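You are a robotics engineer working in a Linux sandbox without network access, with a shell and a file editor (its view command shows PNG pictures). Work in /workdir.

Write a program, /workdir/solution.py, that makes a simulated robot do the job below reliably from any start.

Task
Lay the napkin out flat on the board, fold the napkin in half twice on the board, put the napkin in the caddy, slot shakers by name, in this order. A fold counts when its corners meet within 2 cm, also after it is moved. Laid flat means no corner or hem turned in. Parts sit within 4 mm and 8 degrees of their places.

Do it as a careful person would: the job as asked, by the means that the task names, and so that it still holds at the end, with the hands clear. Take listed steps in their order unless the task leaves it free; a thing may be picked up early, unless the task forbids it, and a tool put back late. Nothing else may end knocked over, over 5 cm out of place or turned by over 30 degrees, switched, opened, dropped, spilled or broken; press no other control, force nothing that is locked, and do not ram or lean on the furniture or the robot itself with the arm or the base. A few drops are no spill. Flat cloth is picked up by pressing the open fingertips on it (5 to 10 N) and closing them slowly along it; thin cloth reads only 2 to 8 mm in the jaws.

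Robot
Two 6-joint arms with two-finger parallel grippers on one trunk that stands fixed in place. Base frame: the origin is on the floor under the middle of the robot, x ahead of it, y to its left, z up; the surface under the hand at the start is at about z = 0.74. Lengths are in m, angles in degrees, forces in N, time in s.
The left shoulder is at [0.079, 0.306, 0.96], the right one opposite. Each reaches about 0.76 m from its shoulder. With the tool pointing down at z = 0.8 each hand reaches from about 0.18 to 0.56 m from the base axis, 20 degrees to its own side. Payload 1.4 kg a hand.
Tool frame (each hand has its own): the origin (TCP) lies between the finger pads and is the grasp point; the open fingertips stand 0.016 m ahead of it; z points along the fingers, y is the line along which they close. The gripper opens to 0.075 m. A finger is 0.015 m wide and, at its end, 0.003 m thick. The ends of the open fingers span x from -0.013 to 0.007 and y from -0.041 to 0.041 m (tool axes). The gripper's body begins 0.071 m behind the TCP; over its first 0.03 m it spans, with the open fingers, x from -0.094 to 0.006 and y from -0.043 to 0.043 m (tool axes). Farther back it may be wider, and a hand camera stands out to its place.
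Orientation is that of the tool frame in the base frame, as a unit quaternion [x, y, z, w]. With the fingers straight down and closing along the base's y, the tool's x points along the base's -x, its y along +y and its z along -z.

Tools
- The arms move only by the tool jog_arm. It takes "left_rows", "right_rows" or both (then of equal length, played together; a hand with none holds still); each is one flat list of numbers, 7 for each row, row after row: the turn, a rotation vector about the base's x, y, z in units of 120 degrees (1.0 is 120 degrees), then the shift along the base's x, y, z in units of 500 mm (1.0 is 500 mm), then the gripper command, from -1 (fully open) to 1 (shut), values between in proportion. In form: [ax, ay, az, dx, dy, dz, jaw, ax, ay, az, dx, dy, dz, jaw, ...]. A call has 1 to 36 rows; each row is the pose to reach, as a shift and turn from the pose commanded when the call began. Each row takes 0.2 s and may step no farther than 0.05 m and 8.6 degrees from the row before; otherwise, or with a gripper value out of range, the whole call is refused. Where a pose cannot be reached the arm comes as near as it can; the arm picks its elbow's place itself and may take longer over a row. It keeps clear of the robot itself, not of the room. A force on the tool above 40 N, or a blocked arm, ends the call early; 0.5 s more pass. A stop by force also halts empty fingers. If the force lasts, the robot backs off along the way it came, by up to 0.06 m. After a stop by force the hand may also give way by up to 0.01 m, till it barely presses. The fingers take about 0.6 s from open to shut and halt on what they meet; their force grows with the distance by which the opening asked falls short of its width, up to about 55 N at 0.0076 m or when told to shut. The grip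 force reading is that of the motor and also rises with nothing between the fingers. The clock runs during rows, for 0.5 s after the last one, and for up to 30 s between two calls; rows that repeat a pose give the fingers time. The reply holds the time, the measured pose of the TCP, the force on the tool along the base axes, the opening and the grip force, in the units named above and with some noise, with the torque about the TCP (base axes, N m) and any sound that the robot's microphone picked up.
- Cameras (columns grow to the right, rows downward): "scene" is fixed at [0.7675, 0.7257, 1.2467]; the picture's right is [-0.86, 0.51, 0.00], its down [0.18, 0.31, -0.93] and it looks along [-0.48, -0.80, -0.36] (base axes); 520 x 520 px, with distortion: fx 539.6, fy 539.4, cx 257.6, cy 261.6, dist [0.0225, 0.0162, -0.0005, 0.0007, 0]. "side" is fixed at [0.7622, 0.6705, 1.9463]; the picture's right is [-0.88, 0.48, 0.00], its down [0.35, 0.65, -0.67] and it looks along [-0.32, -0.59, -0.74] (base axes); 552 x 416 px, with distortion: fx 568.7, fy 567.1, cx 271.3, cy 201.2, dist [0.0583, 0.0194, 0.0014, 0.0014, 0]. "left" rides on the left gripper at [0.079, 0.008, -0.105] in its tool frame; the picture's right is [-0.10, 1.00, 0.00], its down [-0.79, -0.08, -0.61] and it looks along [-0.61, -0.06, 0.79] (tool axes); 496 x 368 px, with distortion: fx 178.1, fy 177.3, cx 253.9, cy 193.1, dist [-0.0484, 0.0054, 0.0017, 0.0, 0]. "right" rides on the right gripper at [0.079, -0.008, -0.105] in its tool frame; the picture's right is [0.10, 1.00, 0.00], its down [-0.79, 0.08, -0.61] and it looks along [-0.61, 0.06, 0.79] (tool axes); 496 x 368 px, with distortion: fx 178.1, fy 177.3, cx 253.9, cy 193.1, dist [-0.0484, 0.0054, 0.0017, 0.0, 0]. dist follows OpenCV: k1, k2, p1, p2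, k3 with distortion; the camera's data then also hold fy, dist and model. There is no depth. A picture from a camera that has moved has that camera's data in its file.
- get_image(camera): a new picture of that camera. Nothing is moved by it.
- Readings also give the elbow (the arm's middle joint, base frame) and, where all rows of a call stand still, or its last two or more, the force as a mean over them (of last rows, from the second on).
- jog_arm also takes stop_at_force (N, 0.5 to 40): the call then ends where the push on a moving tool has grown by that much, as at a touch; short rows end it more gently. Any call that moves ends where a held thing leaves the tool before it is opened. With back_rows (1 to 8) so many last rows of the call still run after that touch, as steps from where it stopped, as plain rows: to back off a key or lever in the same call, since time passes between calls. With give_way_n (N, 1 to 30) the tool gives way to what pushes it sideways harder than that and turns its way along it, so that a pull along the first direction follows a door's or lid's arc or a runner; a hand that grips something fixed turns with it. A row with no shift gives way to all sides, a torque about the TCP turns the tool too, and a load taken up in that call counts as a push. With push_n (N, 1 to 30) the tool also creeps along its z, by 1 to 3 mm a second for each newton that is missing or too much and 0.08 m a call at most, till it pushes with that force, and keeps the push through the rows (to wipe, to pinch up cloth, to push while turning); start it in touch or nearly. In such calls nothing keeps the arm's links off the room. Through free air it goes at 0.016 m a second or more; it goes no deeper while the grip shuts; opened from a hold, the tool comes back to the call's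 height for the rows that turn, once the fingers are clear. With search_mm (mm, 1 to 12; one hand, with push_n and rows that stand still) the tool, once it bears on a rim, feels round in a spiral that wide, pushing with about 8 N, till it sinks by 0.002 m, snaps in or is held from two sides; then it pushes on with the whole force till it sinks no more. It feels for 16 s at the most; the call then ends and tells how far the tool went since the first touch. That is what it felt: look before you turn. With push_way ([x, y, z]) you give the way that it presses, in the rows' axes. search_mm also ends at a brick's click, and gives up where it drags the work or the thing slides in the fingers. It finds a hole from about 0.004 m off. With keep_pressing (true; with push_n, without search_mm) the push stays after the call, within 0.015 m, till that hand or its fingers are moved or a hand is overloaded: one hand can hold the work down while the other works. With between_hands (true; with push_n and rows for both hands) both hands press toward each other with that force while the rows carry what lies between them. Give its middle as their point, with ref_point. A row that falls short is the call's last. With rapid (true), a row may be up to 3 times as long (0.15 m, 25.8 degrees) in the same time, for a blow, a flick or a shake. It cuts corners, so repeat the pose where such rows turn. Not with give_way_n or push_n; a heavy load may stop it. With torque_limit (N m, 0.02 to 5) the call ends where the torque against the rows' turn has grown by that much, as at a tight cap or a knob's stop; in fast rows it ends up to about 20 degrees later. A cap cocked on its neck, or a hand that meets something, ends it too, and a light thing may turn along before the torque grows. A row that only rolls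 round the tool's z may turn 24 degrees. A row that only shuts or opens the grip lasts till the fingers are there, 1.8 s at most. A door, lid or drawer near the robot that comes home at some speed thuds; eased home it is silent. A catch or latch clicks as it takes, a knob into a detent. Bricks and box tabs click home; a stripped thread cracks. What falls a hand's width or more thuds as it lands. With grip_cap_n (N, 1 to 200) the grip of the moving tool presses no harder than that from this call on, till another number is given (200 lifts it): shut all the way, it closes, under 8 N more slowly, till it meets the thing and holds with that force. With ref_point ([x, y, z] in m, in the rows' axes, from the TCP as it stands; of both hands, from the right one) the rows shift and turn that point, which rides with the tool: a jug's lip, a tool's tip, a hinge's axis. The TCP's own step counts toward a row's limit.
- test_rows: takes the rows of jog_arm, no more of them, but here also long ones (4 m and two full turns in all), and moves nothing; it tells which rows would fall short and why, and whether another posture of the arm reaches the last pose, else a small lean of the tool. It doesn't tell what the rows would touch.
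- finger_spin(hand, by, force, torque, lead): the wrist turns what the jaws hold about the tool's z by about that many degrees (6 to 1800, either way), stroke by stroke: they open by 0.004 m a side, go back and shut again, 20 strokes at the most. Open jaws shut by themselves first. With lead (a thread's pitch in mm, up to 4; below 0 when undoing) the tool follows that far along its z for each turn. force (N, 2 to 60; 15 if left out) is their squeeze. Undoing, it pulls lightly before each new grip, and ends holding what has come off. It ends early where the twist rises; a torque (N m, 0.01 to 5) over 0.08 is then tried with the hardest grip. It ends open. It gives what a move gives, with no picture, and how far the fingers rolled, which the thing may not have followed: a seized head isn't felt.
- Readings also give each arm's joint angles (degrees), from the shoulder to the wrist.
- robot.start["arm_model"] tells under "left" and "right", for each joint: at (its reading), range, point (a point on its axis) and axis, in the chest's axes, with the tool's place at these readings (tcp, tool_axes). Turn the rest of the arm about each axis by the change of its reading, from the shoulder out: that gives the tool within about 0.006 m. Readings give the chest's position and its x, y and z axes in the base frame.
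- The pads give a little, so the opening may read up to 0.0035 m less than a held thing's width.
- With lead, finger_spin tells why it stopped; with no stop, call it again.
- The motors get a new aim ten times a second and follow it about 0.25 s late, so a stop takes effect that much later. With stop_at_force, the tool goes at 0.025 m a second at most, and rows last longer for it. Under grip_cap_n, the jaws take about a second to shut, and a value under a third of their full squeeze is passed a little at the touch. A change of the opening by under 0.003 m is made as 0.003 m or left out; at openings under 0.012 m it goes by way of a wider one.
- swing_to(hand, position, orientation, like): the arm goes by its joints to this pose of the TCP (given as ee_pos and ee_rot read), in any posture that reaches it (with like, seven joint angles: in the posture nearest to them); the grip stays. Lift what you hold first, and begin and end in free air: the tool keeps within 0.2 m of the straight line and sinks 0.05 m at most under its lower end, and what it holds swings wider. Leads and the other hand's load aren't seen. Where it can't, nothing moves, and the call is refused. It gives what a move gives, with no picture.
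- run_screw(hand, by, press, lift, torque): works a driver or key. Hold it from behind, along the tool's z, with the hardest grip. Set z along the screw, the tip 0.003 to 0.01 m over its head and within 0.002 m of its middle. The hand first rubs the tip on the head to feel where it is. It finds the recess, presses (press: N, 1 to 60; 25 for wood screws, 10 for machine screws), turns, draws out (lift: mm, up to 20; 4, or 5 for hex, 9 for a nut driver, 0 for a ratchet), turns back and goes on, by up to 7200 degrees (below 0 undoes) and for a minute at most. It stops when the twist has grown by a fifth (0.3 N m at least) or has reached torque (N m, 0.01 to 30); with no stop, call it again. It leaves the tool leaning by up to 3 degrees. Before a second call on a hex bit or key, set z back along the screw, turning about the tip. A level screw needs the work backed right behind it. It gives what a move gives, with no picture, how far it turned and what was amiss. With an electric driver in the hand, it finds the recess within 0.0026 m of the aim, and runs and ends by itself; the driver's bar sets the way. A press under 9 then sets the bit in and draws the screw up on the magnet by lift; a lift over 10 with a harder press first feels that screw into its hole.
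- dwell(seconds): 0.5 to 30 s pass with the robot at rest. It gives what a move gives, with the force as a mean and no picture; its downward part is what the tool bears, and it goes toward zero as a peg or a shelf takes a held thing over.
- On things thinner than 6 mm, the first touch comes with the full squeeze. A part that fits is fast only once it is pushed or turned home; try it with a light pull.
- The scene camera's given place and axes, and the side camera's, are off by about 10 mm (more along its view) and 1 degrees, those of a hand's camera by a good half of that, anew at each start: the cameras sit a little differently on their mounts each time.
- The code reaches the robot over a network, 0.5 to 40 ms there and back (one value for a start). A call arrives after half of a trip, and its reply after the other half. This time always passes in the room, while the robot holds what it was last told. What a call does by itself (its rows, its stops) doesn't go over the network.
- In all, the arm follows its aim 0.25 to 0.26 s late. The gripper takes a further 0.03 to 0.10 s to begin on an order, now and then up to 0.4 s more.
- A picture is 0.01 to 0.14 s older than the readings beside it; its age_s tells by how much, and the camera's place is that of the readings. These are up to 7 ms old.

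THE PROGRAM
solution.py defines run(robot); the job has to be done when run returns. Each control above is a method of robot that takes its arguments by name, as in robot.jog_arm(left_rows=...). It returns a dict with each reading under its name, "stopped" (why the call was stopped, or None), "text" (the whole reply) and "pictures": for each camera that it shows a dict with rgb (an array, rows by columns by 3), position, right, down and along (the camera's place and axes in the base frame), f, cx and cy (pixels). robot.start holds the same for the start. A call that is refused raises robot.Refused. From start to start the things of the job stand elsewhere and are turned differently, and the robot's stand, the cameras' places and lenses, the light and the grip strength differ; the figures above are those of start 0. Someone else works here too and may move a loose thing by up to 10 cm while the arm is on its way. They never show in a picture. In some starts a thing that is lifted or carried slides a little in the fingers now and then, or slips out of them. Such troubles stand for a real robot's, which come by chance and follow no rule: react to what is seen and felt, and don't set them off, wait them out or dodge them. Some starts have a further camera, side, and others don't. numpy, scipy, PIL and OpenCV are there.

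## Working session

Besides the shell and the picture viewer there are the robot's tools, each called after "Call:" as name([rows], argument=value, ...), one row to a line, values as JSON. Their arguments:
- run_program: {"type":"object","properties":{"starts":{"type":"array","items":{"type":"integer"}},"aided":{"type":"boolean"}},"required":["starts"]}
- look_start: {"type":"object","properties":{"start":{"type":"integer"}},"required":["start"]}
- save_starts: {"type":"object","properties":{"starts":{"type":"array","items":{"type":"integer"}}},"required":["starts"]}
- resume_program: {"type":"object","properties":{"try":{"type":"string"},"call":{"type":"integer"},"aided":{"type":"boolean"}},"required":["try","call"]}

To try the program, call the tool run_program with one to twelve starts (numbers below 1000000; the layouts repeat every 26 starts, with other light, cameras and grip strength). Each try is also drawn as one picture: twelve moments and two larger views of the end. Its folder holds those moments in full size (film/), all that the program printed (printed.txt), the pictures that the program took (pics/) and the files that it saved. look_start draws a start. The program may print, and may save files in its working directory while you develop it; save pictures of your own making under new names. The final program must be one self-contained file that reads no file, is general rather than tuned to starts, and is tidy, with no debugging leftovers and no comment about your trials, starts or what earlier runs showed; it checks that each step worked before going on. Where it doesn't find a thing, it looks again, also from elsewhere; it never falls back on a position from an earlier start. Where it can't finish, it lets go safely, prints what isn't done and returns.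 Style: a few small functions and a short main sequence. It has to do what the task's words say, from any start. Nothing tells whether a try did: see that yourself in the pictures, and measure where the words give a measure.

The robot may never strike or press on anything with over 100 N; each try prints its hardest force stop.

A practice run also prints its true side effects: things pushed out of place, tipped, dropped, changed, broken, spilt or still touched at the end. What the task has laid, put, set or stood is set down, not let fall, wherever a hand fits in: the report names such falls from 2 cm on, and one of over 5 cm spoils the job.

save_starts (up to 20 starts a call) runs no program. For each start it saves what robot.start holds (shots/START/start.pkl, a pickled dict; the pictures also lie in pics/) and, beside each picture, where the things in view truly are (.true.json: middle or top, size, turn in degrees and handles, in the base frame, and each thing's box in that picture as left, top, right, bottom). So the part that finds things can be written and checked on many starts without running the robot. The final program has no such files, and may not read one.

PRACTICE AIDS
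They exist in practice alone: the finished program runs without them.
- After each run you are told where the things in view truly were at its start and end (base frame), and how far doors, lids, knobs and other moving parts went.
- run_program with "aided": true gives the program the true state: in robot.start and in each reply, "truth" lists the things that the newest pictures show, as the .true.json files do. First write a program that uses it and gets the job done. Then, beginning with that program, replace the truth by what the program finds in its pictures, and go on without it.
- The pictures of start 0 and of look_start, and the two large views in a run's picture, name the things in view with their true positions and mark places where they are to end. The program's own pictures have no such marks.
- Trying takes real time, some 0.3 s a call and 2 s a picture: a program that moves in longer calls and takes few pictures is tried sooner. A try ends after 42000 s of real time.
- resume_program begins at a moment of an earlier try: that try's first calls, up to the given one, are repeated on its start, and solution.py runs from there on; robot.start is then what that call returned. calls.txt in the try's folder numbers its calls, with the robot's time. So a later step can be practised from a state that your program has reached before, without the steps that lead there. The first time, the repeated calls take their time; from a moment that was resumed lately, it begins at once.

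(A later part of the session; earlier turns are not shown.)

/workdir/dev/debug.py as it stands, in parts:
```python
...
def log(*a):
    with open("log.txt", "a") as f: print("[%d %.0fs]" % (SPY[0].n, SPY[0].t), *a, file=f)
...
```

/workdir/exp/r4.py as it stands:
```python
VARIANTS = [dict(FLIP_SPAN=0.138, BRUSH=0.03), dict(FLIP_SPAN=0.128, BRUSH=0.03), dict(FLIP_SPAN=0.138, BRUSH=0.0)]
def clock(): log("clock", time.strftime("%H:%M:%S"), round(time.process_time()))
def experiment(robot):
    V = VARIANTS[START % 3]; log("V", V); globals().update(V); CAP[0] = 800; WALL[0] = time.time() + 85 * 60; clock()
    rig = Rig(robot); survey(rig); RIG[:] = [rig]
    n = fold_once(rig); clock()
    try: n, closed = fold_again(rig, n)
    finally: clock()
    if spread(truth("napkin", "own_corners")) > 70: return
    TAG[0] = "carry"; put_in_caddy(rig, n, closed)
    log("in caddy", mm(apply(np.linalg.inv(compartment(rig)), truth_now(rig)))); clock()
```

View /workdir/tmp/m.png

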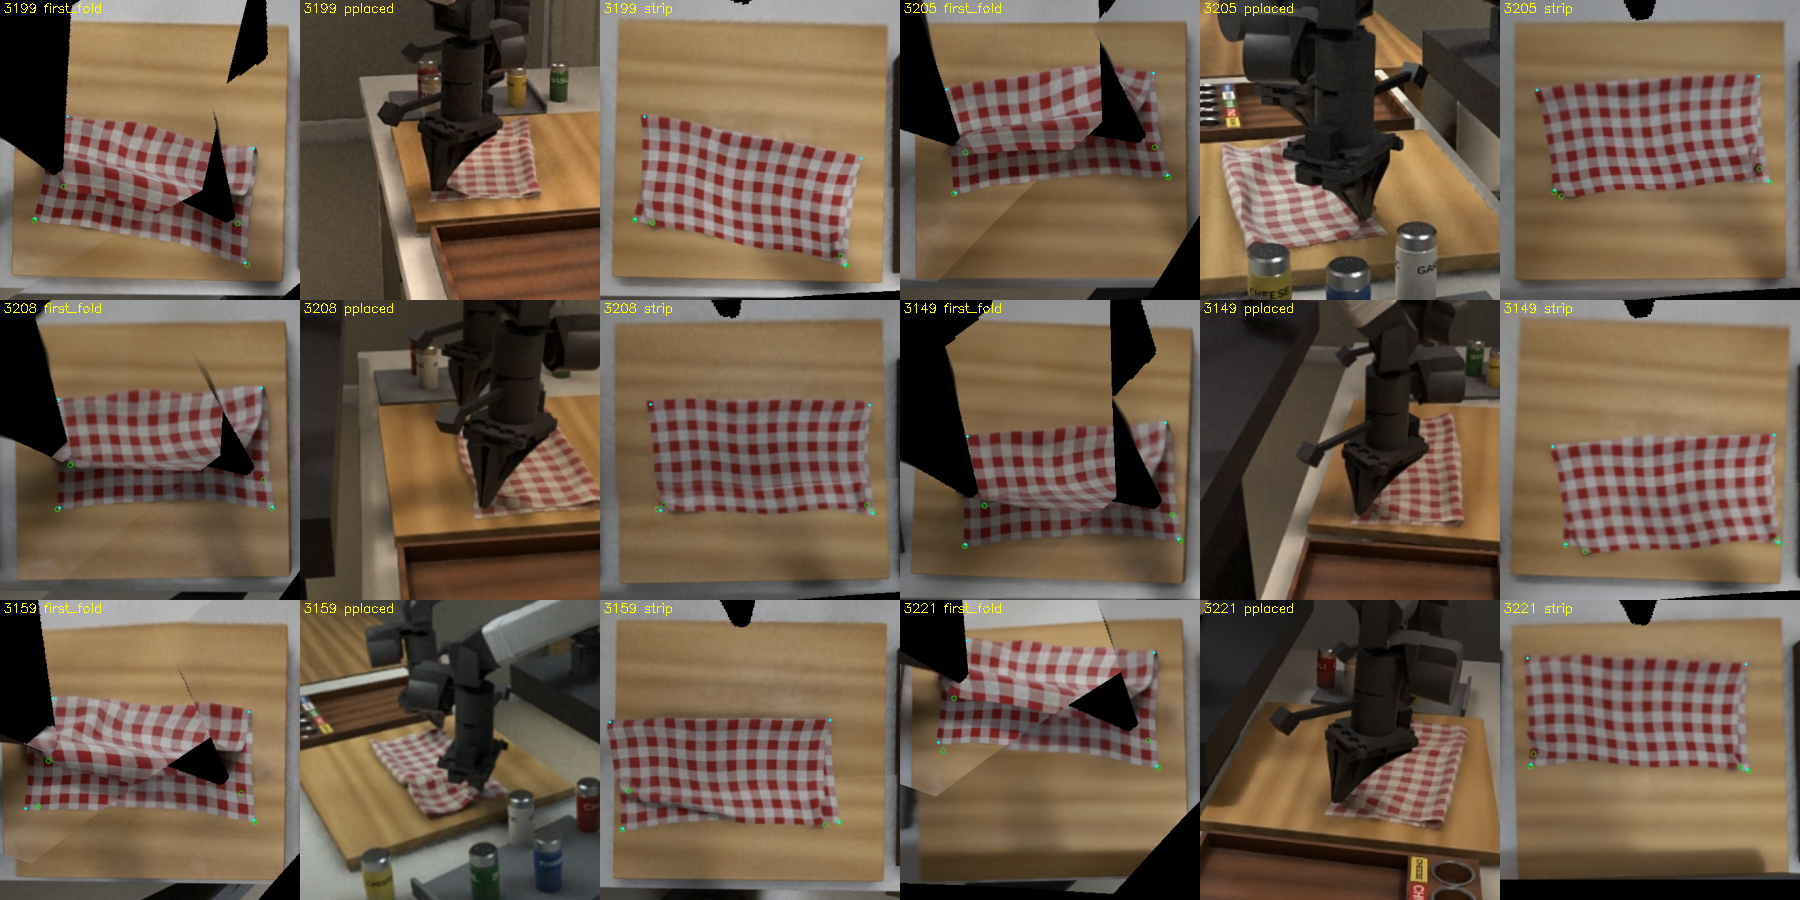

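```bash
cd /workdir; python3 - <<'EOF'
import glob,re,numpy as np
for d in sorted(glob.glob('runs/11[2589]_*')):
    try: L=open(d+'/log.txt').read().split('\n')
    except: continue
    picks=[];placed=None;flat=None;last=None
    for l in L:
        m=re.search(r"pick (\w+) (\[\('l'.*'r'.*)",l)
        if '@' in l: last=l
        if m: picks.append(eval(m.group(2))); flat=last if len(picks)==1 else flat
        m=re.search(r'#placed (\[\[.*?\]\]) tips (\[\[.*?\]\])',l)
        if m: placed=np.array(eval(m.group(1))),np.array(eval(m.group(2)))
        m=re.search(r'=strip (\[\[.*?\]\])',l)
        if m and placed:
            C=np.array(eval(m.group(1))); P,T=placed; f=lambda v:'%3d%4d%3d|'%tuple(v)
            print(d[5:8],d[-4:],'n%d'%len(picks),'gaps',' '.join('%2d/%2d'%(p[0][3]*1e4,p[1][3]*1e4) for p in picks[-1:]),'L:held',f(P[2]-T[0]),'tip-low',f(T[0]-P[1]),'res',f(C[2]-C[1]),' R:held',f(P[3]-T[1]),'tip-low',f(T[1]-P[0]),'res',f(C[3]-C[0]),'mv%d'%np.linalg.norm(C[1]-P[1]), re.search(r'err (\[.*?\])',flat).group(1).replace('  ',' ') if len(picks)>1 else '')
            break
EOF
```

```text
112 2191 n1 gaps 14/17 L:held   3  -1 -3| tip-low  20 -22 11| res  -2 -11  0|  R:held  -4  -2  2| tip-low   9  16 11| res   5  10  1| mv2 
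112 2217 n1 gaps 17/20 L:held   2   0 16| tip-low  22 -16 10| res  -6 -13 12|  R:held  -4  -4 14| tip-low   4  20 11| res  10   9 17| mv1 
112 2243 n1 gaps 16/18 L:held  -1  -3 -2| tip-low  16 -16 10| res  -9 -14  5|  R:held  -5  -6  1| tip-low   8  13 10| res   2   5  1| mv1 
112 2300 n1 gaps 15/22 L:held   3   0  1| tip-low  20 -19 11| res  -5  -5  0|  R:held  -9  -8  6| tip-low  11  15  9| res   2   7  1| mv4 
112 2326 n1 gaps 17/22 L:held   4   1 16| tip-low  17 -16  8| res  -5   0  2|  R:held  -7  -6  3| tip-low  11  14  9| res   4   7  1| mv2 
112 2327 n1 gaps 18/18 L:held  -2  -1  1| tip-low  20 -23 10| res  -7  -6  0|  R:held  -4  -5  3| tip-low   5  18 10| res  -1  10  0| mv1 
112 2352 n1 gaps 16/21 L:held   1  -2 17| tip-low  20 -20 10| res  -9  -5  2|  R:held  -2  -2  2| tip-low   7  15 11| res   2   9  1| mv1 
112 2353 n1 gaps 17/18 L:held   2   0  6| tip-low  22 -19  9| res  -5 -12  0|  R:held -11  -9 -4| tip-low   7  17 11| res  -3   7  0| mv1 
112 2966 n1 gaps 17/20 L:held   2  -4 -2| tip-low  94  27 12| res  81  38  0|  R:held   2   4 13| tip-low  32  64 15| res  20  56 14| mv1 
112 2992 n1 gaps 19/17 L:held   0  -4 -3| tip-low  16 -17 12| res   2  -9  6|  R:held  -8  -6  6| tip-low  11  16 12| res   3  10  1| mv1 
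112 3018 n1 gaps 16/18 L:held  -1  -3  7| tip-low  20 -17 12| res   0  -9  1|  R:held -13  -8  6| tip-low   7  19 11| res  -9   6  1| mv1 
115 2378 n1 gaps 16/19 L:held   7   2 12| tip-low  20 -17 10| res  -2  -4  2|  R:held  -4  -4  3| tip-low  17  18 13| res   9   9  1| mv2 
115 2404 n1 gaps 16/21 L:held   2   0 20| tip-low  21 -21 11| res  -8  -7  1|  R:held  -7  -7  1| tip-low  12  20 13| res   4  12  1| mv3 
115 2430 n1 gaps 16/18 L:held  -1  -2 -1| tip-low  19 -15 11| res  -7 -13  5|  R:held  -2  -2  2| tip-low   8  15 10| res   4   7  1| mv1 
115 2431 n1 gaps 19/22 L:held   4   0-10| tip-low  18 -22 10| res   4  -5  1|  R:held  -2  -2  1| tip-low   7  18 11| res  -2  15  0| mv22 
115 2456 n1 gaps 15/22 L:held   0  -4 19| tip-low  20 -16 11| res  -9  -7  1|  R:held  -3  -3  0| tip-low   9  16 12| res   4   9  1| mv2 
115 2457 n1 gaps 19/15 L:held   3   0  1| tip-low  20 -20 12| res  -3  -4  0|  R:held  -8  -6  3| tip-low  12  17 12| res   4   8  1| mv2 
115 2483 n1 gaps 18/16 L:held   2   0  2| tip-low  18 -18 10| res  -3  -1  0|  R:held  -5  -5  3| tip-low   6  18 10| res  -2  11  0| mv3 
115 3044 n1 gaps 15/18 L:held  -3  -3 11| tip-low  20 -12 11| res   1  -6  6|  R:held -11  -9  4| tip-low   9  25 12| res   5  30 12| mv1 
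115 3070 n1 gaps 17/17 L:held   3   1 -3| tip-low  18 -17 10| res   0  -8  1|  R:held  -5  -2 16| tip-low  16  18 12| res  12   6  9| mv4 
115 3096 n1 gaps 17/17 L:held  -3  -5  8| tip-low  17 -17 10| res  -3 -10  7|  R:held  -7  -4  4| tip-low  10  16 11| res   5   9  1| mv1 
115 3122 n1 gaps 18/20 L:held   0  -2 15| tip-low  19 -16 12| res  -5  -8 11|  R:held  -4  -3 16| tip-low  13  15 11| res   8   6 11| mv2 
118 3198 n1 gaps 19/20 L:held   5  -1  6| tip-low  17 -22 10| res  -5 -10  0|  R:held  -8  -4  3| tip-low  13  15 10| res   4   7  1| mv0 
118 3199 n2 gaps 20/11 L:held  -2  -2  0| tip-low  18 -32 10| res  -3 -27  1|  R:held  10   8 12| tip-low  12  16 12| res  14   9 16| mv0 [2 1 3 2]
118 3200 n1 gaps 16/23 L:held   3  -1  0| tip-low  17 -20 11| res   1 -15  3|  R:held  -9  -8 13| tip-low  15  18 11| res   7   8 11| mv2 
118 3204 n1 gaps 19/19 L:held   2   2 11| tip-low  19 -18 12| res  -4  -7  3|  R:held  -5  -6  3| tip-low  16  14 11| res  10   4  1| mv0 
118 3205 n1 gaps 17/17 L:held   0   0  0| tip-low  19 -23 12| res  -6 -11  0|  R:held  -1  -3 16| tip-low  13  18 12| res  20  15 22| mv1 
118 3207 n1 gaps 17/17 L:held  -3  -3 -2| tip-low  18 -21 11| res  -7 -10  0|  R:held  -8  -8  1| tip-low  10  14 12| res   1   4  1| mv0 
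118 3208 n1 gaps 19/19 L:held   5   3 -4| tip-low  20 -24 12| res   6  -9  1|  R:held   0  -1  0| tip-low  11  13 10| res  10   9  1| mv1 
118 3213 n1 gaps 16/21 L:held   1  14-10| tip-low  17 -23 11| res  -3  -8 12|  R:held  -5  -2  3| tip-low   9  13 11| res   2   9  0| mv1 
118 3214 n1 gaps 18/20 L:held   2   0  1| tip-low  22 -21 12| res  -1  -7  0|  R:held  -6  -3  1| tip-low  13  12 11| res   5   7  1| mv1 
118 3215 n1 gaps 15/15 L:held   3   2  0| tip-low  18 -21 11| res   1  -7  1|  R:held  -5  -2  2| tip-low  15  14 10| res   7   9  1| mv1 
118 3217 n1 gaps 16/21 L:held   4   2 11| tip-low  20 -20 11| res  -4 -12  8|  R:held  -6  -5  3| tip-low  16  14 11| res  11   6  1| mv1 
118 3220 n1 gaps 15/21 L:held   0  -2 -2| tip-low  20 -20 11| res  -2 -13  0|  R:held  -3  -3  0| tip-low  15  15 12| res  10   9  1| mv1 
119 3149 n4 gaps 18/20 L:held  -1  -4  4| tip-low  26 -25 12| res  -9 -29  0|  R:held  -5  -5  1| tip-low  12  15 12| res   6   4  1| mv1 [2 3 3 2]
119 3150 n1 gaps 18/20 L:held   0  -1  1| tip-low  19 -23  9| res  -4  -8  0|  R:held  -7  -6  3| tip-low  14  14 12| res   4   6  1| mv0 
119 3158 n1 gaps 19/16 L:held   0  -1 -3| tip-low  19 -22  8| res   3 -14  1|  R:held  -5  -4  3| tip-low  15  14 11| res   5   9  1| mv23 
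119 3159 n1 gaps 13/21 L:held  25   3-15| tip-low  20 -18 15| res  57  -8  1|  R:held  -4  -2  1| tip-low   8  25 11| res  -2  21  0| mv36 
119 3203 n1 gaps 16/16 L:held   5   3  9| tip-low  19 -19 12| res  -1 -10  9|  R:held  -9  -4 -3| tip-low  14  16 11| res   6  11  1| mv1 
119 3206 n1 gaps 17/17 L:held   3  -1 15| tip-low  19 -20 11| res  -1 -14 13|  R:held  -6  -7  4| tip-low  18  16 11| res  11   6  1| mv2 
119 3219 n1 gaps 16/18 L:held   4   3 -4| tip-low  20 -24 11| res   4  -8  1|  R:held  -9  -8 -3| tip-low  20  16 11| res  11  11  1| mv1 
119 3221 n1 gaps 15/19 L:held   3  13-11| tip-low  30 -21 11| res  18  -4  1|  R:held  -3  -4 14| tip-low   9  22 11| res   7  12 10| mv29 
```

```bash
cd /workdir; cat build.sh; wc -l parts/*.py exp/base.py exp/wrap.py exp/r4.py exp/s1.py dev/*.py; cat parts/62_folds.py
```

```text
#!/bin/bash
# usage: build.sh [experiment file]; without one, builds the plain program
cd /workdir
if [ -n "$1" ]; then cat parts/*.py dev/debug.py "$@" > solution.py; else cat parts/*.py > solution.py; fi
python3 -m py_compile solution.py && wc -l solution.py
   146 parts/10_geometry.py
   213 parts/20_view.py
    96 parts/30_world.py
   254 parts/40_rig.py
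   130 parts/50_napkin_sight.py
   165 parts/60_cloth.py
   340 parts/62_folds.py
   202 parts/70_shaker_sight.py
   268 parts/80_shakers.py
    26 parts/90_main.py
    26 exp/base.py
    99 exp/wrap.py
    11 exp/r4.py
    51 exp/s1.py
    20 dev/cam.py
    59 dev/debug.py
    50 dev/edg.py
    40 dev/kin.py
    45 dev/mot.py
  2241 total


# ---------------------------------------------------------------- folding

HEM_X = 0.255                                      # a hem nearer to the robot than this is hard to pinch
# The way of the held hem, ahead and up from where it is to end: the cloth hangs free, then its lower half is laid down.
HANGING = np.array([-0.09, 0, 0.335])
LANDING = np.array([[-0.065, 0, 0.3], [0.005, 0, 0.255], [0.07, 0, 0.195], [0.145, 0, 0.125]])
TURNED_BACK = np.array([0.1, 0, 0.1])
LOWERING = np.array([[[0.07, 0, 0.082], [0.038, 0, 0.058]], [[0.015, 0, 0.03], [0, 0, 0.012]]])
FLIP_HEIGHT = 0.115
FLIP_SPAN = 0.135                                  # between the fingertips that hold an end of the doubled napkin
FLIP_AIM = (0.022, -0.015)                         # where the near fingertips end, from the corner below them
BRUSH = 0.03
FLIP_REACH = 0.66                                  # how far from its base a leaning hand can still hold a corner


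def push_away(rig, napkin):
    """Slides the flat napkin till both hands have room at its near hem, clear of the shakers; returns it as it lies."""
    for _ in range(3):
        short = HEM_X - napkin.corners[1:3, 0].min()
        if short < 0.01:
            break
        step = np.array([short + 0.01, board_top(rig)[1, 3] + 0.142 - napkin.corners[1, 1], 0])
        start = onto_board(rig, napkin.side_middle(3) - 0.07 * AHEAD, short + 0.03)
        stroke(rig, start, start + step)
        napkin = see_napkin(rig)
    return napkin


def hem_frame(left, right):
    """The frame at the middle of a near hem, from its corners."""
    return pose((left + right) / 2, yawed(heading_of(left - right) - 90))


def grips_at(rig, frame, tips):
    """The hands as they are turned now, in the axes of this frame, with their fingertips at these points of it."""
    turns = {hand: frame[:3, :3].T @ rig.tool(hand)[:3, :3] for hand in tips}
    return {hand: pose(tips[hand] - R @ TIP, R) for hand, R in turns.items()}


def paths_through(stations):
    """The hands' paths through stations, each a frame and the two hands' poses in it."""
    return {hand: [frame @ grips[hand] for frame, grips in stations] for hand in HANDS}


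def move_hem(rig, stations, speed, taut=None):
    if rig.go(paths_through(stations), speed, taut) or not holds_cloth(rig, HANDS):
        raise Unfinished("the napkin was lost while it was being folded")


def lower_half(rig, hands):
    """That part of the held napkin which lies on the board."""
    below = napkin_on_board(rig, [rig.look(hand) for hand in hands])
    if below is None:
        raise Unfinished("the lower half of the napkin is not to be seen")
    return below


def lower_hem(rig):
    below = lower_half(rig, HANDS)
    return hem_frame(below.farthest(direction(135)), below.farthest(direction(-135)))


def drape(rig, grips):
    """Lets the held napkin hang and lays its lower half well on the board; returns the frame of that half's hem."""
    middle = board_top(rig)[:3, 3]
    wished = at_height([max(middle[0] - 0.129, 0.345), middle[1] - 0.01], BOARD_Z)
    place, way_up = wished.copy(), []
    for _ in range(3):
        move_hem(rig, [(pose(place + step), grips) for step in (*way_up, HANGING, *LANDING, TURNED_BACK)], 0.1, LEFT)
        hem = lower_hem(rig)
        astray = hem[1, 3] - wished[1]
        log("astray", round(astray * 1000))
        if abs(astray) < 0.028:
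            break
        place[1], way_up = place[1] - astray, [np.array([0.08, 0, 0.17]), np.array([0.01, 0, 0.26])]
    return hem


def eased_grips(rig, grips):
    """The grips moved toward each other till the hem between them is just slack."""
    wished = np.linalg.norm(apply(grips["left"], TIP) - apply(grips["right"], TIP))
    closer = max(wished - np.linalg.norm(rig.tip("left") - rig.tip("right")), 0) + 0.003
    log("slack1", round(closer * 1000))
    return {hand: shifted(T, -side_of(hand) * closer / 2 * LEFT) for hand, T in grips.items()}


def first_fold(rig, napkin, depth):
    """Lifts the flat napkin by its near corners and lays it down doubled; returns whether it stayed in the hands."""
    left, right = napkin.corners[1:3]
    hem = hem_frame(left, right)
    # The weave gives differently at the two corners: the left is pushed in along its diagonal, the right pleated.
    pinches = {"left": hem_pinch(left, hem[:3, :3] @ direction(135), depth, 45, 0),
               "right": pleat(right, hem[:3, :3] @ direction(45), 45, 0.012, 0.045)}
    try:
        if not pick_up(rig, pinches):
            return False
        grips = grips_at(rig, hem, {"left": [0.66 * depth, 0.161 - 0.7 * depth, 0], "right": [0.0045, -0.148, 0]})
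        move_hem(rig, [(hem @ pose([0.04, 0, 0.17]), grips)], 0.1)
        hem = drape(rig, grips)
        grips = eased_grips(rig, grips)
        move_hem(rig, [(hem @ pose(step), grips) for step in LOWERING[0]], 0.06, LEFT)
        hem = lower_hem(rig)
        move_hem(rig, [(hem @ pose(step), grips) for step in LOWERING[1]], 0.06)
        rig.settle({hand: hem @ pose(LOWERING[1, 1]) @ T for hand, T in grips.items()}, 0.002, tries=1); probe("placed")
    except Unfinished as trouble:
        log("TROUBLE", trouble); probe("lost")
        return False
    finally:
        let_go(rig, pinches)
    return True


def fold_once(rig):
    """Lays the napkin flat and folds it in half, open toward the robot; returns it as it lies."""
    for depth in (0.027, 0.033, 0.027, 0.036, 0.03, 0.036):
        if first_fold(rig, push_away(rig, lay_flat(rig)), depth):
            TAG[0] = "strip"; strip = see_napkin(rig); result(rig, "strip")
            if strip.measures(NAPKIN_SIDE / 2, NAPKIN_SIDE):
                return strip
    raise Unfinished("the napkin is not folded in half")


class Flip:
    """Turning one end of the doubled napkin over onto the other like a page; `side` is 1 to the left, -1 to the right."""

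    def __init__(self, rig, strip):
        self.rig, self.pinches = rig, {}
        self.side = -1 if rig.distance("right", strip.corners[1]) < 0.69 else 1; log("side", self.side)
        self.near, self.far = HANDS[::self.side]
        self.corners = strip.corners[[1, 0] if self.side < 0 else [2, 3]]
        self.yaw = hem_frame(strip.corners[:2].mean(0), strip.corners[2:].mean(0))[:3, :3]

    def step(self, ahead, along, up):
        return np.array([ahead, self.side * along, up])

    def near_grip(self, turned, lean, toward=25):
        """The near hand about its fingertips; it turns so that the held corner ends up pointing outward."""
        upright = tool_pose(np.zeros(3), self.side * (90 * turned - 45))
        return leaned(upright, np.radians(lean) * np.cross(direction(-self.side * toward), UP))

    def move(self, steps, far_tip, speed, taut=None):
        """Takes the held end through steps of (frame, share of the near hand's turn, of the far one's)."""
        for lean in (32, 39, 46):
            stations = [(frame, {self.near: self.near_grip(near_turned, lean),
                                 self.far: tool_pose(far_tip, self.side * (45 - 75 * far_turned))})
                        for frame, near_turned, far_turned in steps]
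            if self.rig.have_room(paths_through(stations), taut):
                break
            log("no room at", lean)
        move_hem(self.rig, stations, speed, taut)

    def take_open_corner(self, depth):
        """Pinches the open corner and lifts it a little; returns whether both layers came along."""
        rig, hand, outward = self.rig, self.near, self.yaw @ unit(self.step(-1, -1, 0))
        self.pinches[hand] = hem_pinch(self.corners[0], outward, depth, -45 * self.side, 0.002)
        if not pick_up(rig, self.pinches, 0.012):
            return False
        low, spot = rig.tool(hand), at_height(rig.tip(hand), BOARD_Z); probe("heldA")
        rig.go({hand: shifted(low, 0.038 * UP - 0.03 * outward)}, 0.08); TAG[0] = "peek"
        seen = napkin_on_board(rig, [rig.look(hand)])
        both = seen is not None and (seen.farthest(outward) - spot) @ outward < -0.014; both = peeked(rig, hand, seen, spot, outward, both)
        rig.go({hand: pose(spot + 0.012 * UP, self.yaw) @ self.near_grip(0, 32) if both else low}, 0.1)
        return both and holds_cloth(rig, [hand])

    def take_closed_corner(self):
        """Takes the other corner of that end; returns whether it is held."""
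        rig, hand, outward = self.rig, self.far, self.yaw @ unit(self.step(1, -1, 0))
        for depth in (0.027, 0.031, 0.035):
            rig.travel({hand: shifted(hem_pinch(self.corners[1], outward, depth, 45 * self.side).pose(rig, hand), 0.07 * UP)})
            seen = napkin_on_board(rig, [rig.look(hand)])
            if seen and np.linalg.norm(seen.farthest(outward) - self.corners[1]) < 0.045:
                self.corners[1] = seen.farthest(outward)
            pinch = {hand: hem_pinch(self.corners[1], outward, depth, 45 * self.side, 0.002)}
            if pick_up(rig, pinch, 0.012):
                self.pinches.update(pinch)
                return True
            let_go(rig, pinch)
        return False

    def pull(self, start):
        """How far the cloth has to be drawn back for the far hand to reach the end of the flip."""
        def fits(pull):
            fold = apply(start, pull + self.step(-0.055, 0.07, 0))
            return not pull.any() or fold[0] > 0.255 and all_on_board(self.rig, [fold], 0.005)

        def overreach(pull):
            end = apply(start, pull + self.step(FLIP_SPAN, 0.215, 0))
            return max(self.rig.distance(self.far, end) - FLIP_REACH, 0) + 0.1 * np.linalg.norm(pull)

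        pulls = (self.step(-x, -y, 0) for x in np.arange(0, 0.061, 0.01) for y in np.arange(0, 0.121, 0.01))
        return min(filter(fits, pulls), key=overreach)

    def lift(self):
        """Lifts the held end, with the hem between the hands taut, till it has just tipped toward the other end."""
        start = pose(at_height(self.rig.tip(self.near), BOARD_Z), self.yaw)
        lead, pull = self.side * apply(np.linalg.inv(start), self.rig.tip(self.far))[1], self.pull(start); log("span", mm(apply(np.linalg.inv(start), self.rig.tip(self.far))), "pull", mm(pull))
        steps = [(0.035 * UP, 0, 0), (0.075 * UP, 0.45, 0), (pull + FLIP_HEIGHT * UP, 1, 0), (pull + self.step(0, 0.06, FLIP_HEIGHT), 1, 0.3)]
        self.move([(start @ pose(step), *turned) for step, *turned in steps],
                  self.step(FLIP_SPAN, np.clip(lead - 0.012, -0.03, 0), 0.005), 0.1)

    def lower_end(self):
        """The frame at the open corner of the end that lies on the board."""
        below = lower_half(self.rig, [self.near])
        corner, closed = (below.farthest(self.yaw @ self.step(x, 1, 0)) for x in (-1, 1))
        hem = below.outline[np.abs(np.linalg.norm(below.outline - corner, axis=1) - 0.06) < 0.04]
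        hem = hem[np.abs((hem - corner) @ unit(closed - corner)) < 0.02]
        yaws = [heading_of(closed - corner)] + ([heading_of(fit_line(hem)) + 90] if len(hem) > 30 else []); log("end yaws", np.round(wrap(np.array(yaws), 180)))
        return pose(corner, yawed(np.clip(np.mean(wrap(np.array(yaws), 180)), -20, 20)))

    def lay_over(self):
        """Carries the held end over to the other one; returns the frame in which the near hand is to end."""
        def above(short, height):
            return end @ pose(self.step(FLIP_AIM[0], FLIP_AIM[1] - short, height))

        end, far_tip = self.lower_end(), FLIP_SPAN * AHEAD
        self.move([(above(0.1, FLIP_HEIGHT), 1, 0.7), (above(0.07, 0.097), 1, 1), (above(0.04, 0.065), 1, 1)], far_tip, 0.1, end[:3, 0]); probe("mid")
        corner = lower_half(self.rig, [self.near]).farthest(end[:3, :3] @ self.step(-1, 1, 0)); log("lower", mm(end[:3, 3] - board_top(self.rig)[:3, 3]), mm(corner - end[:3, 3]))
        if np.linalg.norm(corner - end[:3, 3]) < 0.03:
            end[:3, 3] = corner
        self.move([(above(0.015, 0.04), 1, 1), (above(0, 0.022), 1, 1)], far_tip, 0.07, end[:3, 0]); probe("low")
        return above(0, 0.018)

    def release(self, end):
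        """The far hand brushes its corner out and leaves; the near one opens leaning and draws back along its fingers."""
        rig, near, far = self.rig, self.near, self.far
        rig.grip({far: 0.03}, rows=4)
        height = BOARD_Z + 0.015 * (1 + abs(rig.tool(far)[2, 1]))
        rig.go({far: shifted(rig.tool(far), self.step(0.01, BRUSH, height - rig.tip(far)[2]))}, 0.08)
        rig.go({far: [shifted(rig.tool(far), self.step(*step)) for step in ((0, 0, 0.045), (0.02, -0.13, 0.11))]}); probe("freeE"); relook(rig, near)
        down = rig.eased(near, end @ self.near_grip(1, 45, 45))
        rig.go({near: down}, 0.05)
        rig.settle({near: down}, tries=2); probe("downA"); snap2("downA", near)
        rig.grip({near: 0.03}, rows=4); probe("opened")
        rig.go({near: shifted(down, -0.05 * down[:3, 2])}, 0.08)


def second_fold(rig, strip, depth):
    """Folds the doubled napkin over; returns the way in which its closed corner then points, or None if it was not picked up."""
    flip = Flip(rig, strip)
    if not all_on_board(rig, flip.corners, 0.015):
        step = max((onto_board(rig, corner, 0.032) - corner for corner in flip.corners), key=np.linalg.norm)
        start = strip.middle + unit(step) * [0.045, 0.09, 0]
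        stroke(rig, start, start + step); log("slid", mm(step))
        return None
    try:
        if not flip.take_open_corner(depth) or not flip.take_closed_corner():
            return None
        probe("heldE")
        flip.lift(); probe("top2"); snap2("top2", flip.near)
        flip.release(flip.lay_over())
    finally:
        let_go(rig, flip.pinches)
    return -45 * flip.side


def fold_again(rig, strip):
    """Folds the doubled napkin in half once more; returns it as it lies and the heading of its closed corner."""
    for depth in (0.03, 0.034, 0.03, 0.038, 0.034, 0.042):
        closed = second_fold(rig, strip, depth)
        TAG[0] = "square" if closed else "again"; strip = see_napkin(rig); result(rig, TAG[0])
        if closed and strip.measures(NAPKIN_SIDE / 2, NAPKIN_SIDE / 2):
            return strip, closed + strip.yaw
        if closed:
            break
    raise Unfinished("the napkin is not folded twice")


# ---------------------------------------------------------------- putting the napkin away

def in_compartment(rig, points, margin):
    local = apply(np.linalg.inv(compartment(rig)), points)
    return (np.abs(local[..., :2]) < COMPARTMENT_SIZE / 2 - margin).all()


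def swivel(rig, napkin, goal, angle):
    """Presses the open fingertips on the folded napkin, slides it to this place and turns it there."""
    shares = np.linspace(0, 1, 4 * (int(abs(angle) / 32) + 1) + 1)
    path = [napkin.middle + min(3 * share, 1) * (goal - napkin.middle) for share in shares]
    hand = rig.nearer(goal)
    headings = rig.bearing(hand, goal) + angle * (shares - 0.5)
    tilt = next((tilt for tilt in range(0, 36, 4) if all(
        rig.reaches(hand, tool_pose(point + 0.01 * UP, heading, tilt)) for point, heading in zip(path, headings))), 36)
    rig.openings[hand] = 0.06; log("swivel", hand, round(angle), "tilt", tilt)
    above = {hand: tool_pose(path[0] + 0.02 * UP, headings[0], tilt)}
    if not rig.travel(above):
        rig.settle(above, 0.002)
        for k in range(1, len(shares), 4):
            level(rig, [hand], 10 if k == 1 else 3)
            R, height = rig.tool(hand)[:3, :3], rig.tip(hand)[2]
            turns = [yawed(heading - heading_of(-R[:, 0])) @ R for heading in headings[k:k + 4]]
            rig.go({hand: [pose(at_height(point, height) - R @ TIP, R) for point, R in zip(path[k:], turns)]}, 0.06, **pressing(7))
    rig.rise([hand], BOARD_Z + 0.04, 0.08); log("turned by", round(heading_of(-rig.tool(hand)[:3, 0]) - headings[0]))


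def turn_to_caddy(rig, napkin, closed):
    """Turns the folded napkin till its closed corner points to the caddy; returns it and that corner's heading."""
    for _ in range(3):
        angle = wrap(-85 - closed)
        if abs(angle) < 35:
            break
        swivel(rig, napkin, onto_board(rig, compartment(rig)[:3, 3] + 0.04 * AHEAD, 0.12), angle)
        TAG[0] = "swivelled"; napkin = see_napkin(rig); result(rig, "swivelled")
        closed += 0.9 * angle
        closed += wrap(napkin.yaw + 45 - closed, 90); log("closed", round(closed), "truly", closed_truly(rig))
    return napkin, closed


def draw_into_caddy(rig, napkin, closed):
    """Takes the folded napkin by its closed corner and draws it low over the rim into the caddy."""
    inside, outward = compartment(rig), direction(closed)
    corner = napkin.farthest(outward)
    hand = min(HANDS, key=lambda hand: max(rig.distance(hand, corner), rig.distance(hand, inside[:3, 3])))
    pinches = {hand: hem_pinch(corner, outward, 0.04, 0, 0.002)}
    try:
        if pick_up(rig, pinches, 0.022):
            probe("heldC")
            tip = rig.tip(hand)
            way = direction(heading_of(inside[:3, 3] - tip))
            end, R = inside[:3, 3] + 0.083 * way, yawed(wrap(heading_of(way) - closed)) @ rig.tool(hand)[:3, :3]
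            path = [at_height(tip + share * (end - tip), z) for share, z in ((0.15, 0.795), (0.8, 0.795), (1, 0.762))]
            rig.go({hand: [pose(point - R @ TIP, R) for point in path]}, 0.07); probe("carried")
            rig.grip({hand: 0.026}, rows=4)
    finally:
        let_go(rig, pinches)


def put_in_caddy(rig, napkin, closed):
    napkin, closed = turn_to_caddy(rig, napkin, closed)
    for _ in range(4):
        if in_compartment(rig, napkin.middle, 0.03):
            stroke(rig, at_height(napkin.middle, BOARD_Z), at_height(compartment(rig)[:3, 3], BOARD_Z))
        else:
            draw_into_caddy(rig, napkin, closed)
        napkin = see_napkin_at_caddy(rig); result(rig, "caddy")
        if in_compartment(rig, napkin.outline, -0.012):
            return
        closed += wrap(napkin.yaw + 45 - closed, 90)
    raise Unfinished("the napkin is not in the caddy")
```

```bash
cd /workdir; cat parts/60_cloth.py; cat parts/90_main.py
```

```text
# ---------------------------------------------------------------- handling the napkin

SOFT_CORNERS = np.array([0, 0.025, 0, 0.02])       # the weave lets two opposite corners tuck under more easily


def pressing(newtons):
    return {"push_n": newtons, "push_way": [0, 0, -1]}


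class Pinch:
    """Two places for the open fingertips; `share` is how much of the way between them the first finger goes."""

    def __init__(self, first, second, facing, share=0.5):
        self.first, self.tilt = first, 0
        self.middle, self.across = (first + second) / 2, unit((second - first) * [1, 1, 0])
        self.bite, self.slope = np.linalg.norm(second - first), np.arcsin(unit(second - first)[2])
        self.heading = facing + wrap(heading_of(self.across) + 90 - facing, 180)
        self.drift = (share - 0.5) * self.across

    def pose(self, rig, hand):
        """The most upright pose for this pinch that the arm reaches."""
        slide = 0.00025 * direction(self.heading)           # how far pressed fingers slide for each degree of tilt
        poses = [leaned(tool_pose(self.middle - more * slide, self.heading, self.tilt + more), self.slope * np.cross(self.across, UP))
                 for more in range(0, 48 - self.tilt, 3)]
        return next((T for T in poses if rig.reaches(hand, T) and rig.reaches(hand, shifted(T, 0.04 * UP))),
                    rig.eased(hand, poses[0]))

    def rows(self, openings):
        """Rows in which the jaws go through these openings while the fingers keep to their shares."""
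        return [(np.r_[self.drift * (openings[0] - opening), 0, 0, 0], opening) for opening in openings[1:]]


def hem_pinch(hem, outward, depth, facing, slope=0.004):
    """One finger holds the cloth down; the other, on the bare board, pushes all layers of the hem up to it."""
    return Pinch(hem - depth * outward + slope * UP, hem + 0.012 * outward, facing, share=0)


def pleat(corner, inward, facing, inset, bite):
    """Both fingers, on the bare board beside a corner, push its two hems together."""
    middle, across = corner + inset * inward, np.cross(inward, UP)
    return Pinch(middle - bite / 2 * across, middle + bite / 2 * across, facing)


def level(rig, hands, rows=10):
    """Presses the open fingertips down and rocks each hand toward its finger that bears nothing yet."""
    rig.grip({hand: rig.openings[hand] for hand in hands}, rows=rows, **pressing(9))
    axes = {hand: rig.read_pose(hand)[:3, 0] for hand in hands}
    gains, before = np.ones(len(axes)), 0
    for _ in range(7):
        torques = np.array([axis @ rig.reading[hand + "_torque"] for hand, axis in axes.items()])
        rocked(rig, axes)
        if np.abs(torques).max() < 0.05:
            break
        gains, before = np.where(torques * before < 0, 0.6, 1) * gains, torques
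        rocks = gains * np.clip(0.11 * torques, -0.022, 0.022)
        rig.jog({hand: [(np.r_[0, 0, 0, rock * axes[hand]], rig.openings[hand])] * 2 for hand, rock in zip(axes, rocks)}, **pressing(9))


def pick_up(rig, pinches, height=0.024):
    """Presses the fingertips on the cloth and closes them; returns whether every hand holds some."""
    board = board_top(rig)
    poses = {hand: pinch.pose(rig, hand) for hand, pinch in pinches.items()}
    rig.openings.update({hand: pinch.bite for hand, pinch in pinches.items()})
    if rig.travel({hand: shifted(T, 0.05 * UP) for hand, T in poses.items()}):
        return False
    views = [rig.look(hand) for hand in pinches]
    above = {hand: shifted(board_top(rig) @ np.linalg.inv(board) @ T, 0.013 * UP) for hand, T in poses.items()}
    if rig.go(above, 0.1):
        return False
    rig.settle(above)
    level(rig, pinches)
    steps = np.r_[np.linspace(1, 0, int(max(pinch.bite for pinch in pinches.values()) / 0.0042) + 1), 0, 0, 0]
    if rig.jog({hand: pinch.rows(pinch.bite * steps) for hand, pinch in pinches.items()}, **pressing(7)):
        rig.grip(dict.fromkeys(pinches, 0.0), rows=3)
    rig.jog({hand: [(np.r_[0.01 * k * UP, 0, 0, 0], 0.0) for k in (1, 2)] for hand in pinches})
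    rig.rise(pinches, BOARD_Z + height, 0.05)
    rig.busy |= set(pinches)
    return holds_cloth(rig, pinches)


def holds_cloth(rig, hands):
    return all(0.0006 < rig.gap(hand) < 0.01 for hand in hands)


def let_go(rig, pinches, height=CLEAR_Z):
    """Brings what the hands still hold down to the board, opens the jaws the way they closed and lifts them away."""
    high = [hand for hand in pinches if holds_cloth(rig, [hand]) and rig.tip(hand)[2] > BOARD_Z + 0.045]
    if high:
        rig.go({hand: shifted(rig.tool(hand), onto_board(rig, rig.tip(hand), 0.03) + 0.012 * UP - rig.tip(hand)) for hand in high}, 0.1)
    shut = {hand: pinch for hand, pinch in pinches.items() if rig.openings[hand] == 0}
    if shut:
        rig.jog({hand: pinch.rows(np.r_[0, np.linspace(0.013, pinch.bite, 5), pinch.bite]) for hand, pinch in shut.items()})
    rig.rise(pinches, height, 0.1)
    rig.busy -= set(pinches)


def onto_board(rig, point, margin):
    """The nearest point of the board's top that keeps this margin to its edges."""
    board, play = board_top(rig), BOARD_SIZE[:2] / 2 - margin
    return apply(board, [*np.clip(apply(np.linalg.inv(board), at_height(point, BOARD_Z))[:2], -play, play), 0])


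def all_on_board(rig, points, margin):
    return all(np.linalg.norm(onto_board(rig, point, margin) - point) < 1e-4 for point in points)


def place_on_board(rig, size, wished):
    """The frame of the place nearest to `wished` where a cloth of this size lies well on the board."""
    return pose(onto_board(rig, wished, np.divide(size, 2) + 0.016), board_top(rig)[:3, :3])


def stroke(rig, start, end):
    """Presses the shut fingertips on the cloth and slides it over the board."""
    hand = min(HANDS, key=lambda hand: max(rig.distance(hand, start), rig.distance(hand, end)))
    far = max(start, end, key=lambda point: rig.distance(hand, point))
    heading = 0 if rig.distance(hand, far) < 0.58 else rig.bearing(hand, far) - 90 * side_of(hand)
    above = {hand: shifted(rig.eased(hand, tool_pose(far + 0.015 * UP, heading)), start - far)}
    rig.openings[hand] = 0.0
    if not rig.travel(above):
        rig.settle(above, 0.002)
        rig.grip({hand: 0.0}, rows=8, **pressing(5))
        for share in (1, 0.7):
            if rig.go({hand: shifted(rig.tool(hand), share * (end - rig.tip(hand)) * [1, 1, 0])}, 0.06, **pressing(3)):
                break
    rig.rise([hand], BOARD_Z + 0.03, 0.08)


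def draw_corners_out(rig, napkin):
    """Draws each corner that needs it to its place on the board, the farthest first; returns the napkin as it then lies."""
    waiting = np.ones(4)
    for _ in range(4):
        place = place_on_board(rig, NAPKIN_SIDE + 0.01, (0.42, 0))
        local = apply(np.linalg.inv(place), napkin.corners) * CORNER_SIGNS
        missing = waiting * np.linalg.norm(np.maximum(NAPKIN_SIDE / 2 - local[:, :2], 0), axis=1)
        k = missing.argmax()
        if missing[k] < 0.009:
            break
        start = onto_board(rig, napkin.corners[k] + 0.016 * napkin.inward(k), 0.008)
        stroke(rig, start, apply(place, CORNER_SIGNS[k] * (NAPKIN_SIDE / 2 - 0.01)))
        napkin, waiting[k] = see_napkin(rig), 0
    return napkin


def unroll_corner(rig, napkin, k):
    """Slides the cloth inward from beside a corner, so that what is tucked under there rolls out."""
    hems = [unit(napkin.corners[(k + step) % 4] - napkin.corners[k]) for step in (1, -1)]
    way = unit((napkin.shortfalls()[[k, k - 1]] + 0.015) @ hems)
    start = napkin.corners[k] + 0.035 * (hems[0] + hems[1]) + 0.02 * way
    stroke(rig, start, start + 0.09 * way)


def lay_flat(rig):
    """Spreads the napkin by its corners till it lies flat; returns it as it lies."""
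    napkin, unrolled = see_napkin(rig), np.zeros(4)
    for attempt in range(10):
        napkin = draw_corners_out(rig, napkin)
        if napkin.is_flat() and all_on_board(rig, napkin.corners, 0.006):
            return napkin
        if napkin.area > 0.8 or attempt > 1:
            k = np.argmax(napkin.flaws() + SOFT_CORNERS - 0.012 * unrolled)
            unroll_corner(rig, napkin, k)
            napkin, unrolled[k] = see_napkin(rig), unrolled[k] + 1
    raise Unfinished("the napkin does not lie flat")


# ---------------------------------------------------------------- the job

def clear_hands(rig):
    """Opens the hands and takes them away from everything."""
    rig.grip(dict.fromkeys(HANDS, 0.045), rows=3)
    rig.busy.clear()
    rig.travel({})


def run(robot):
    rig = Rig(robot)
    steps = ["lay the napkin flat and fold it", "fold it again", "put it in the caddy", "slot the shakers"]
    try:
        survey(rig)
        strip = fold_once(rig)
        steps.pop(0)
        napkin, closed = fold_again(rig, strip)
        steps.pop(0)
        put_in_caddy(rig, napkin, closed)
        steps.pop(0)
        slot_shakers(rig)
    except (Unfinished, robot.Refused) as trouble:
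        print(f"Stopped because {trouble}. Not done: {'; '.join(steps)}.")
    clear_hands(rig)
```

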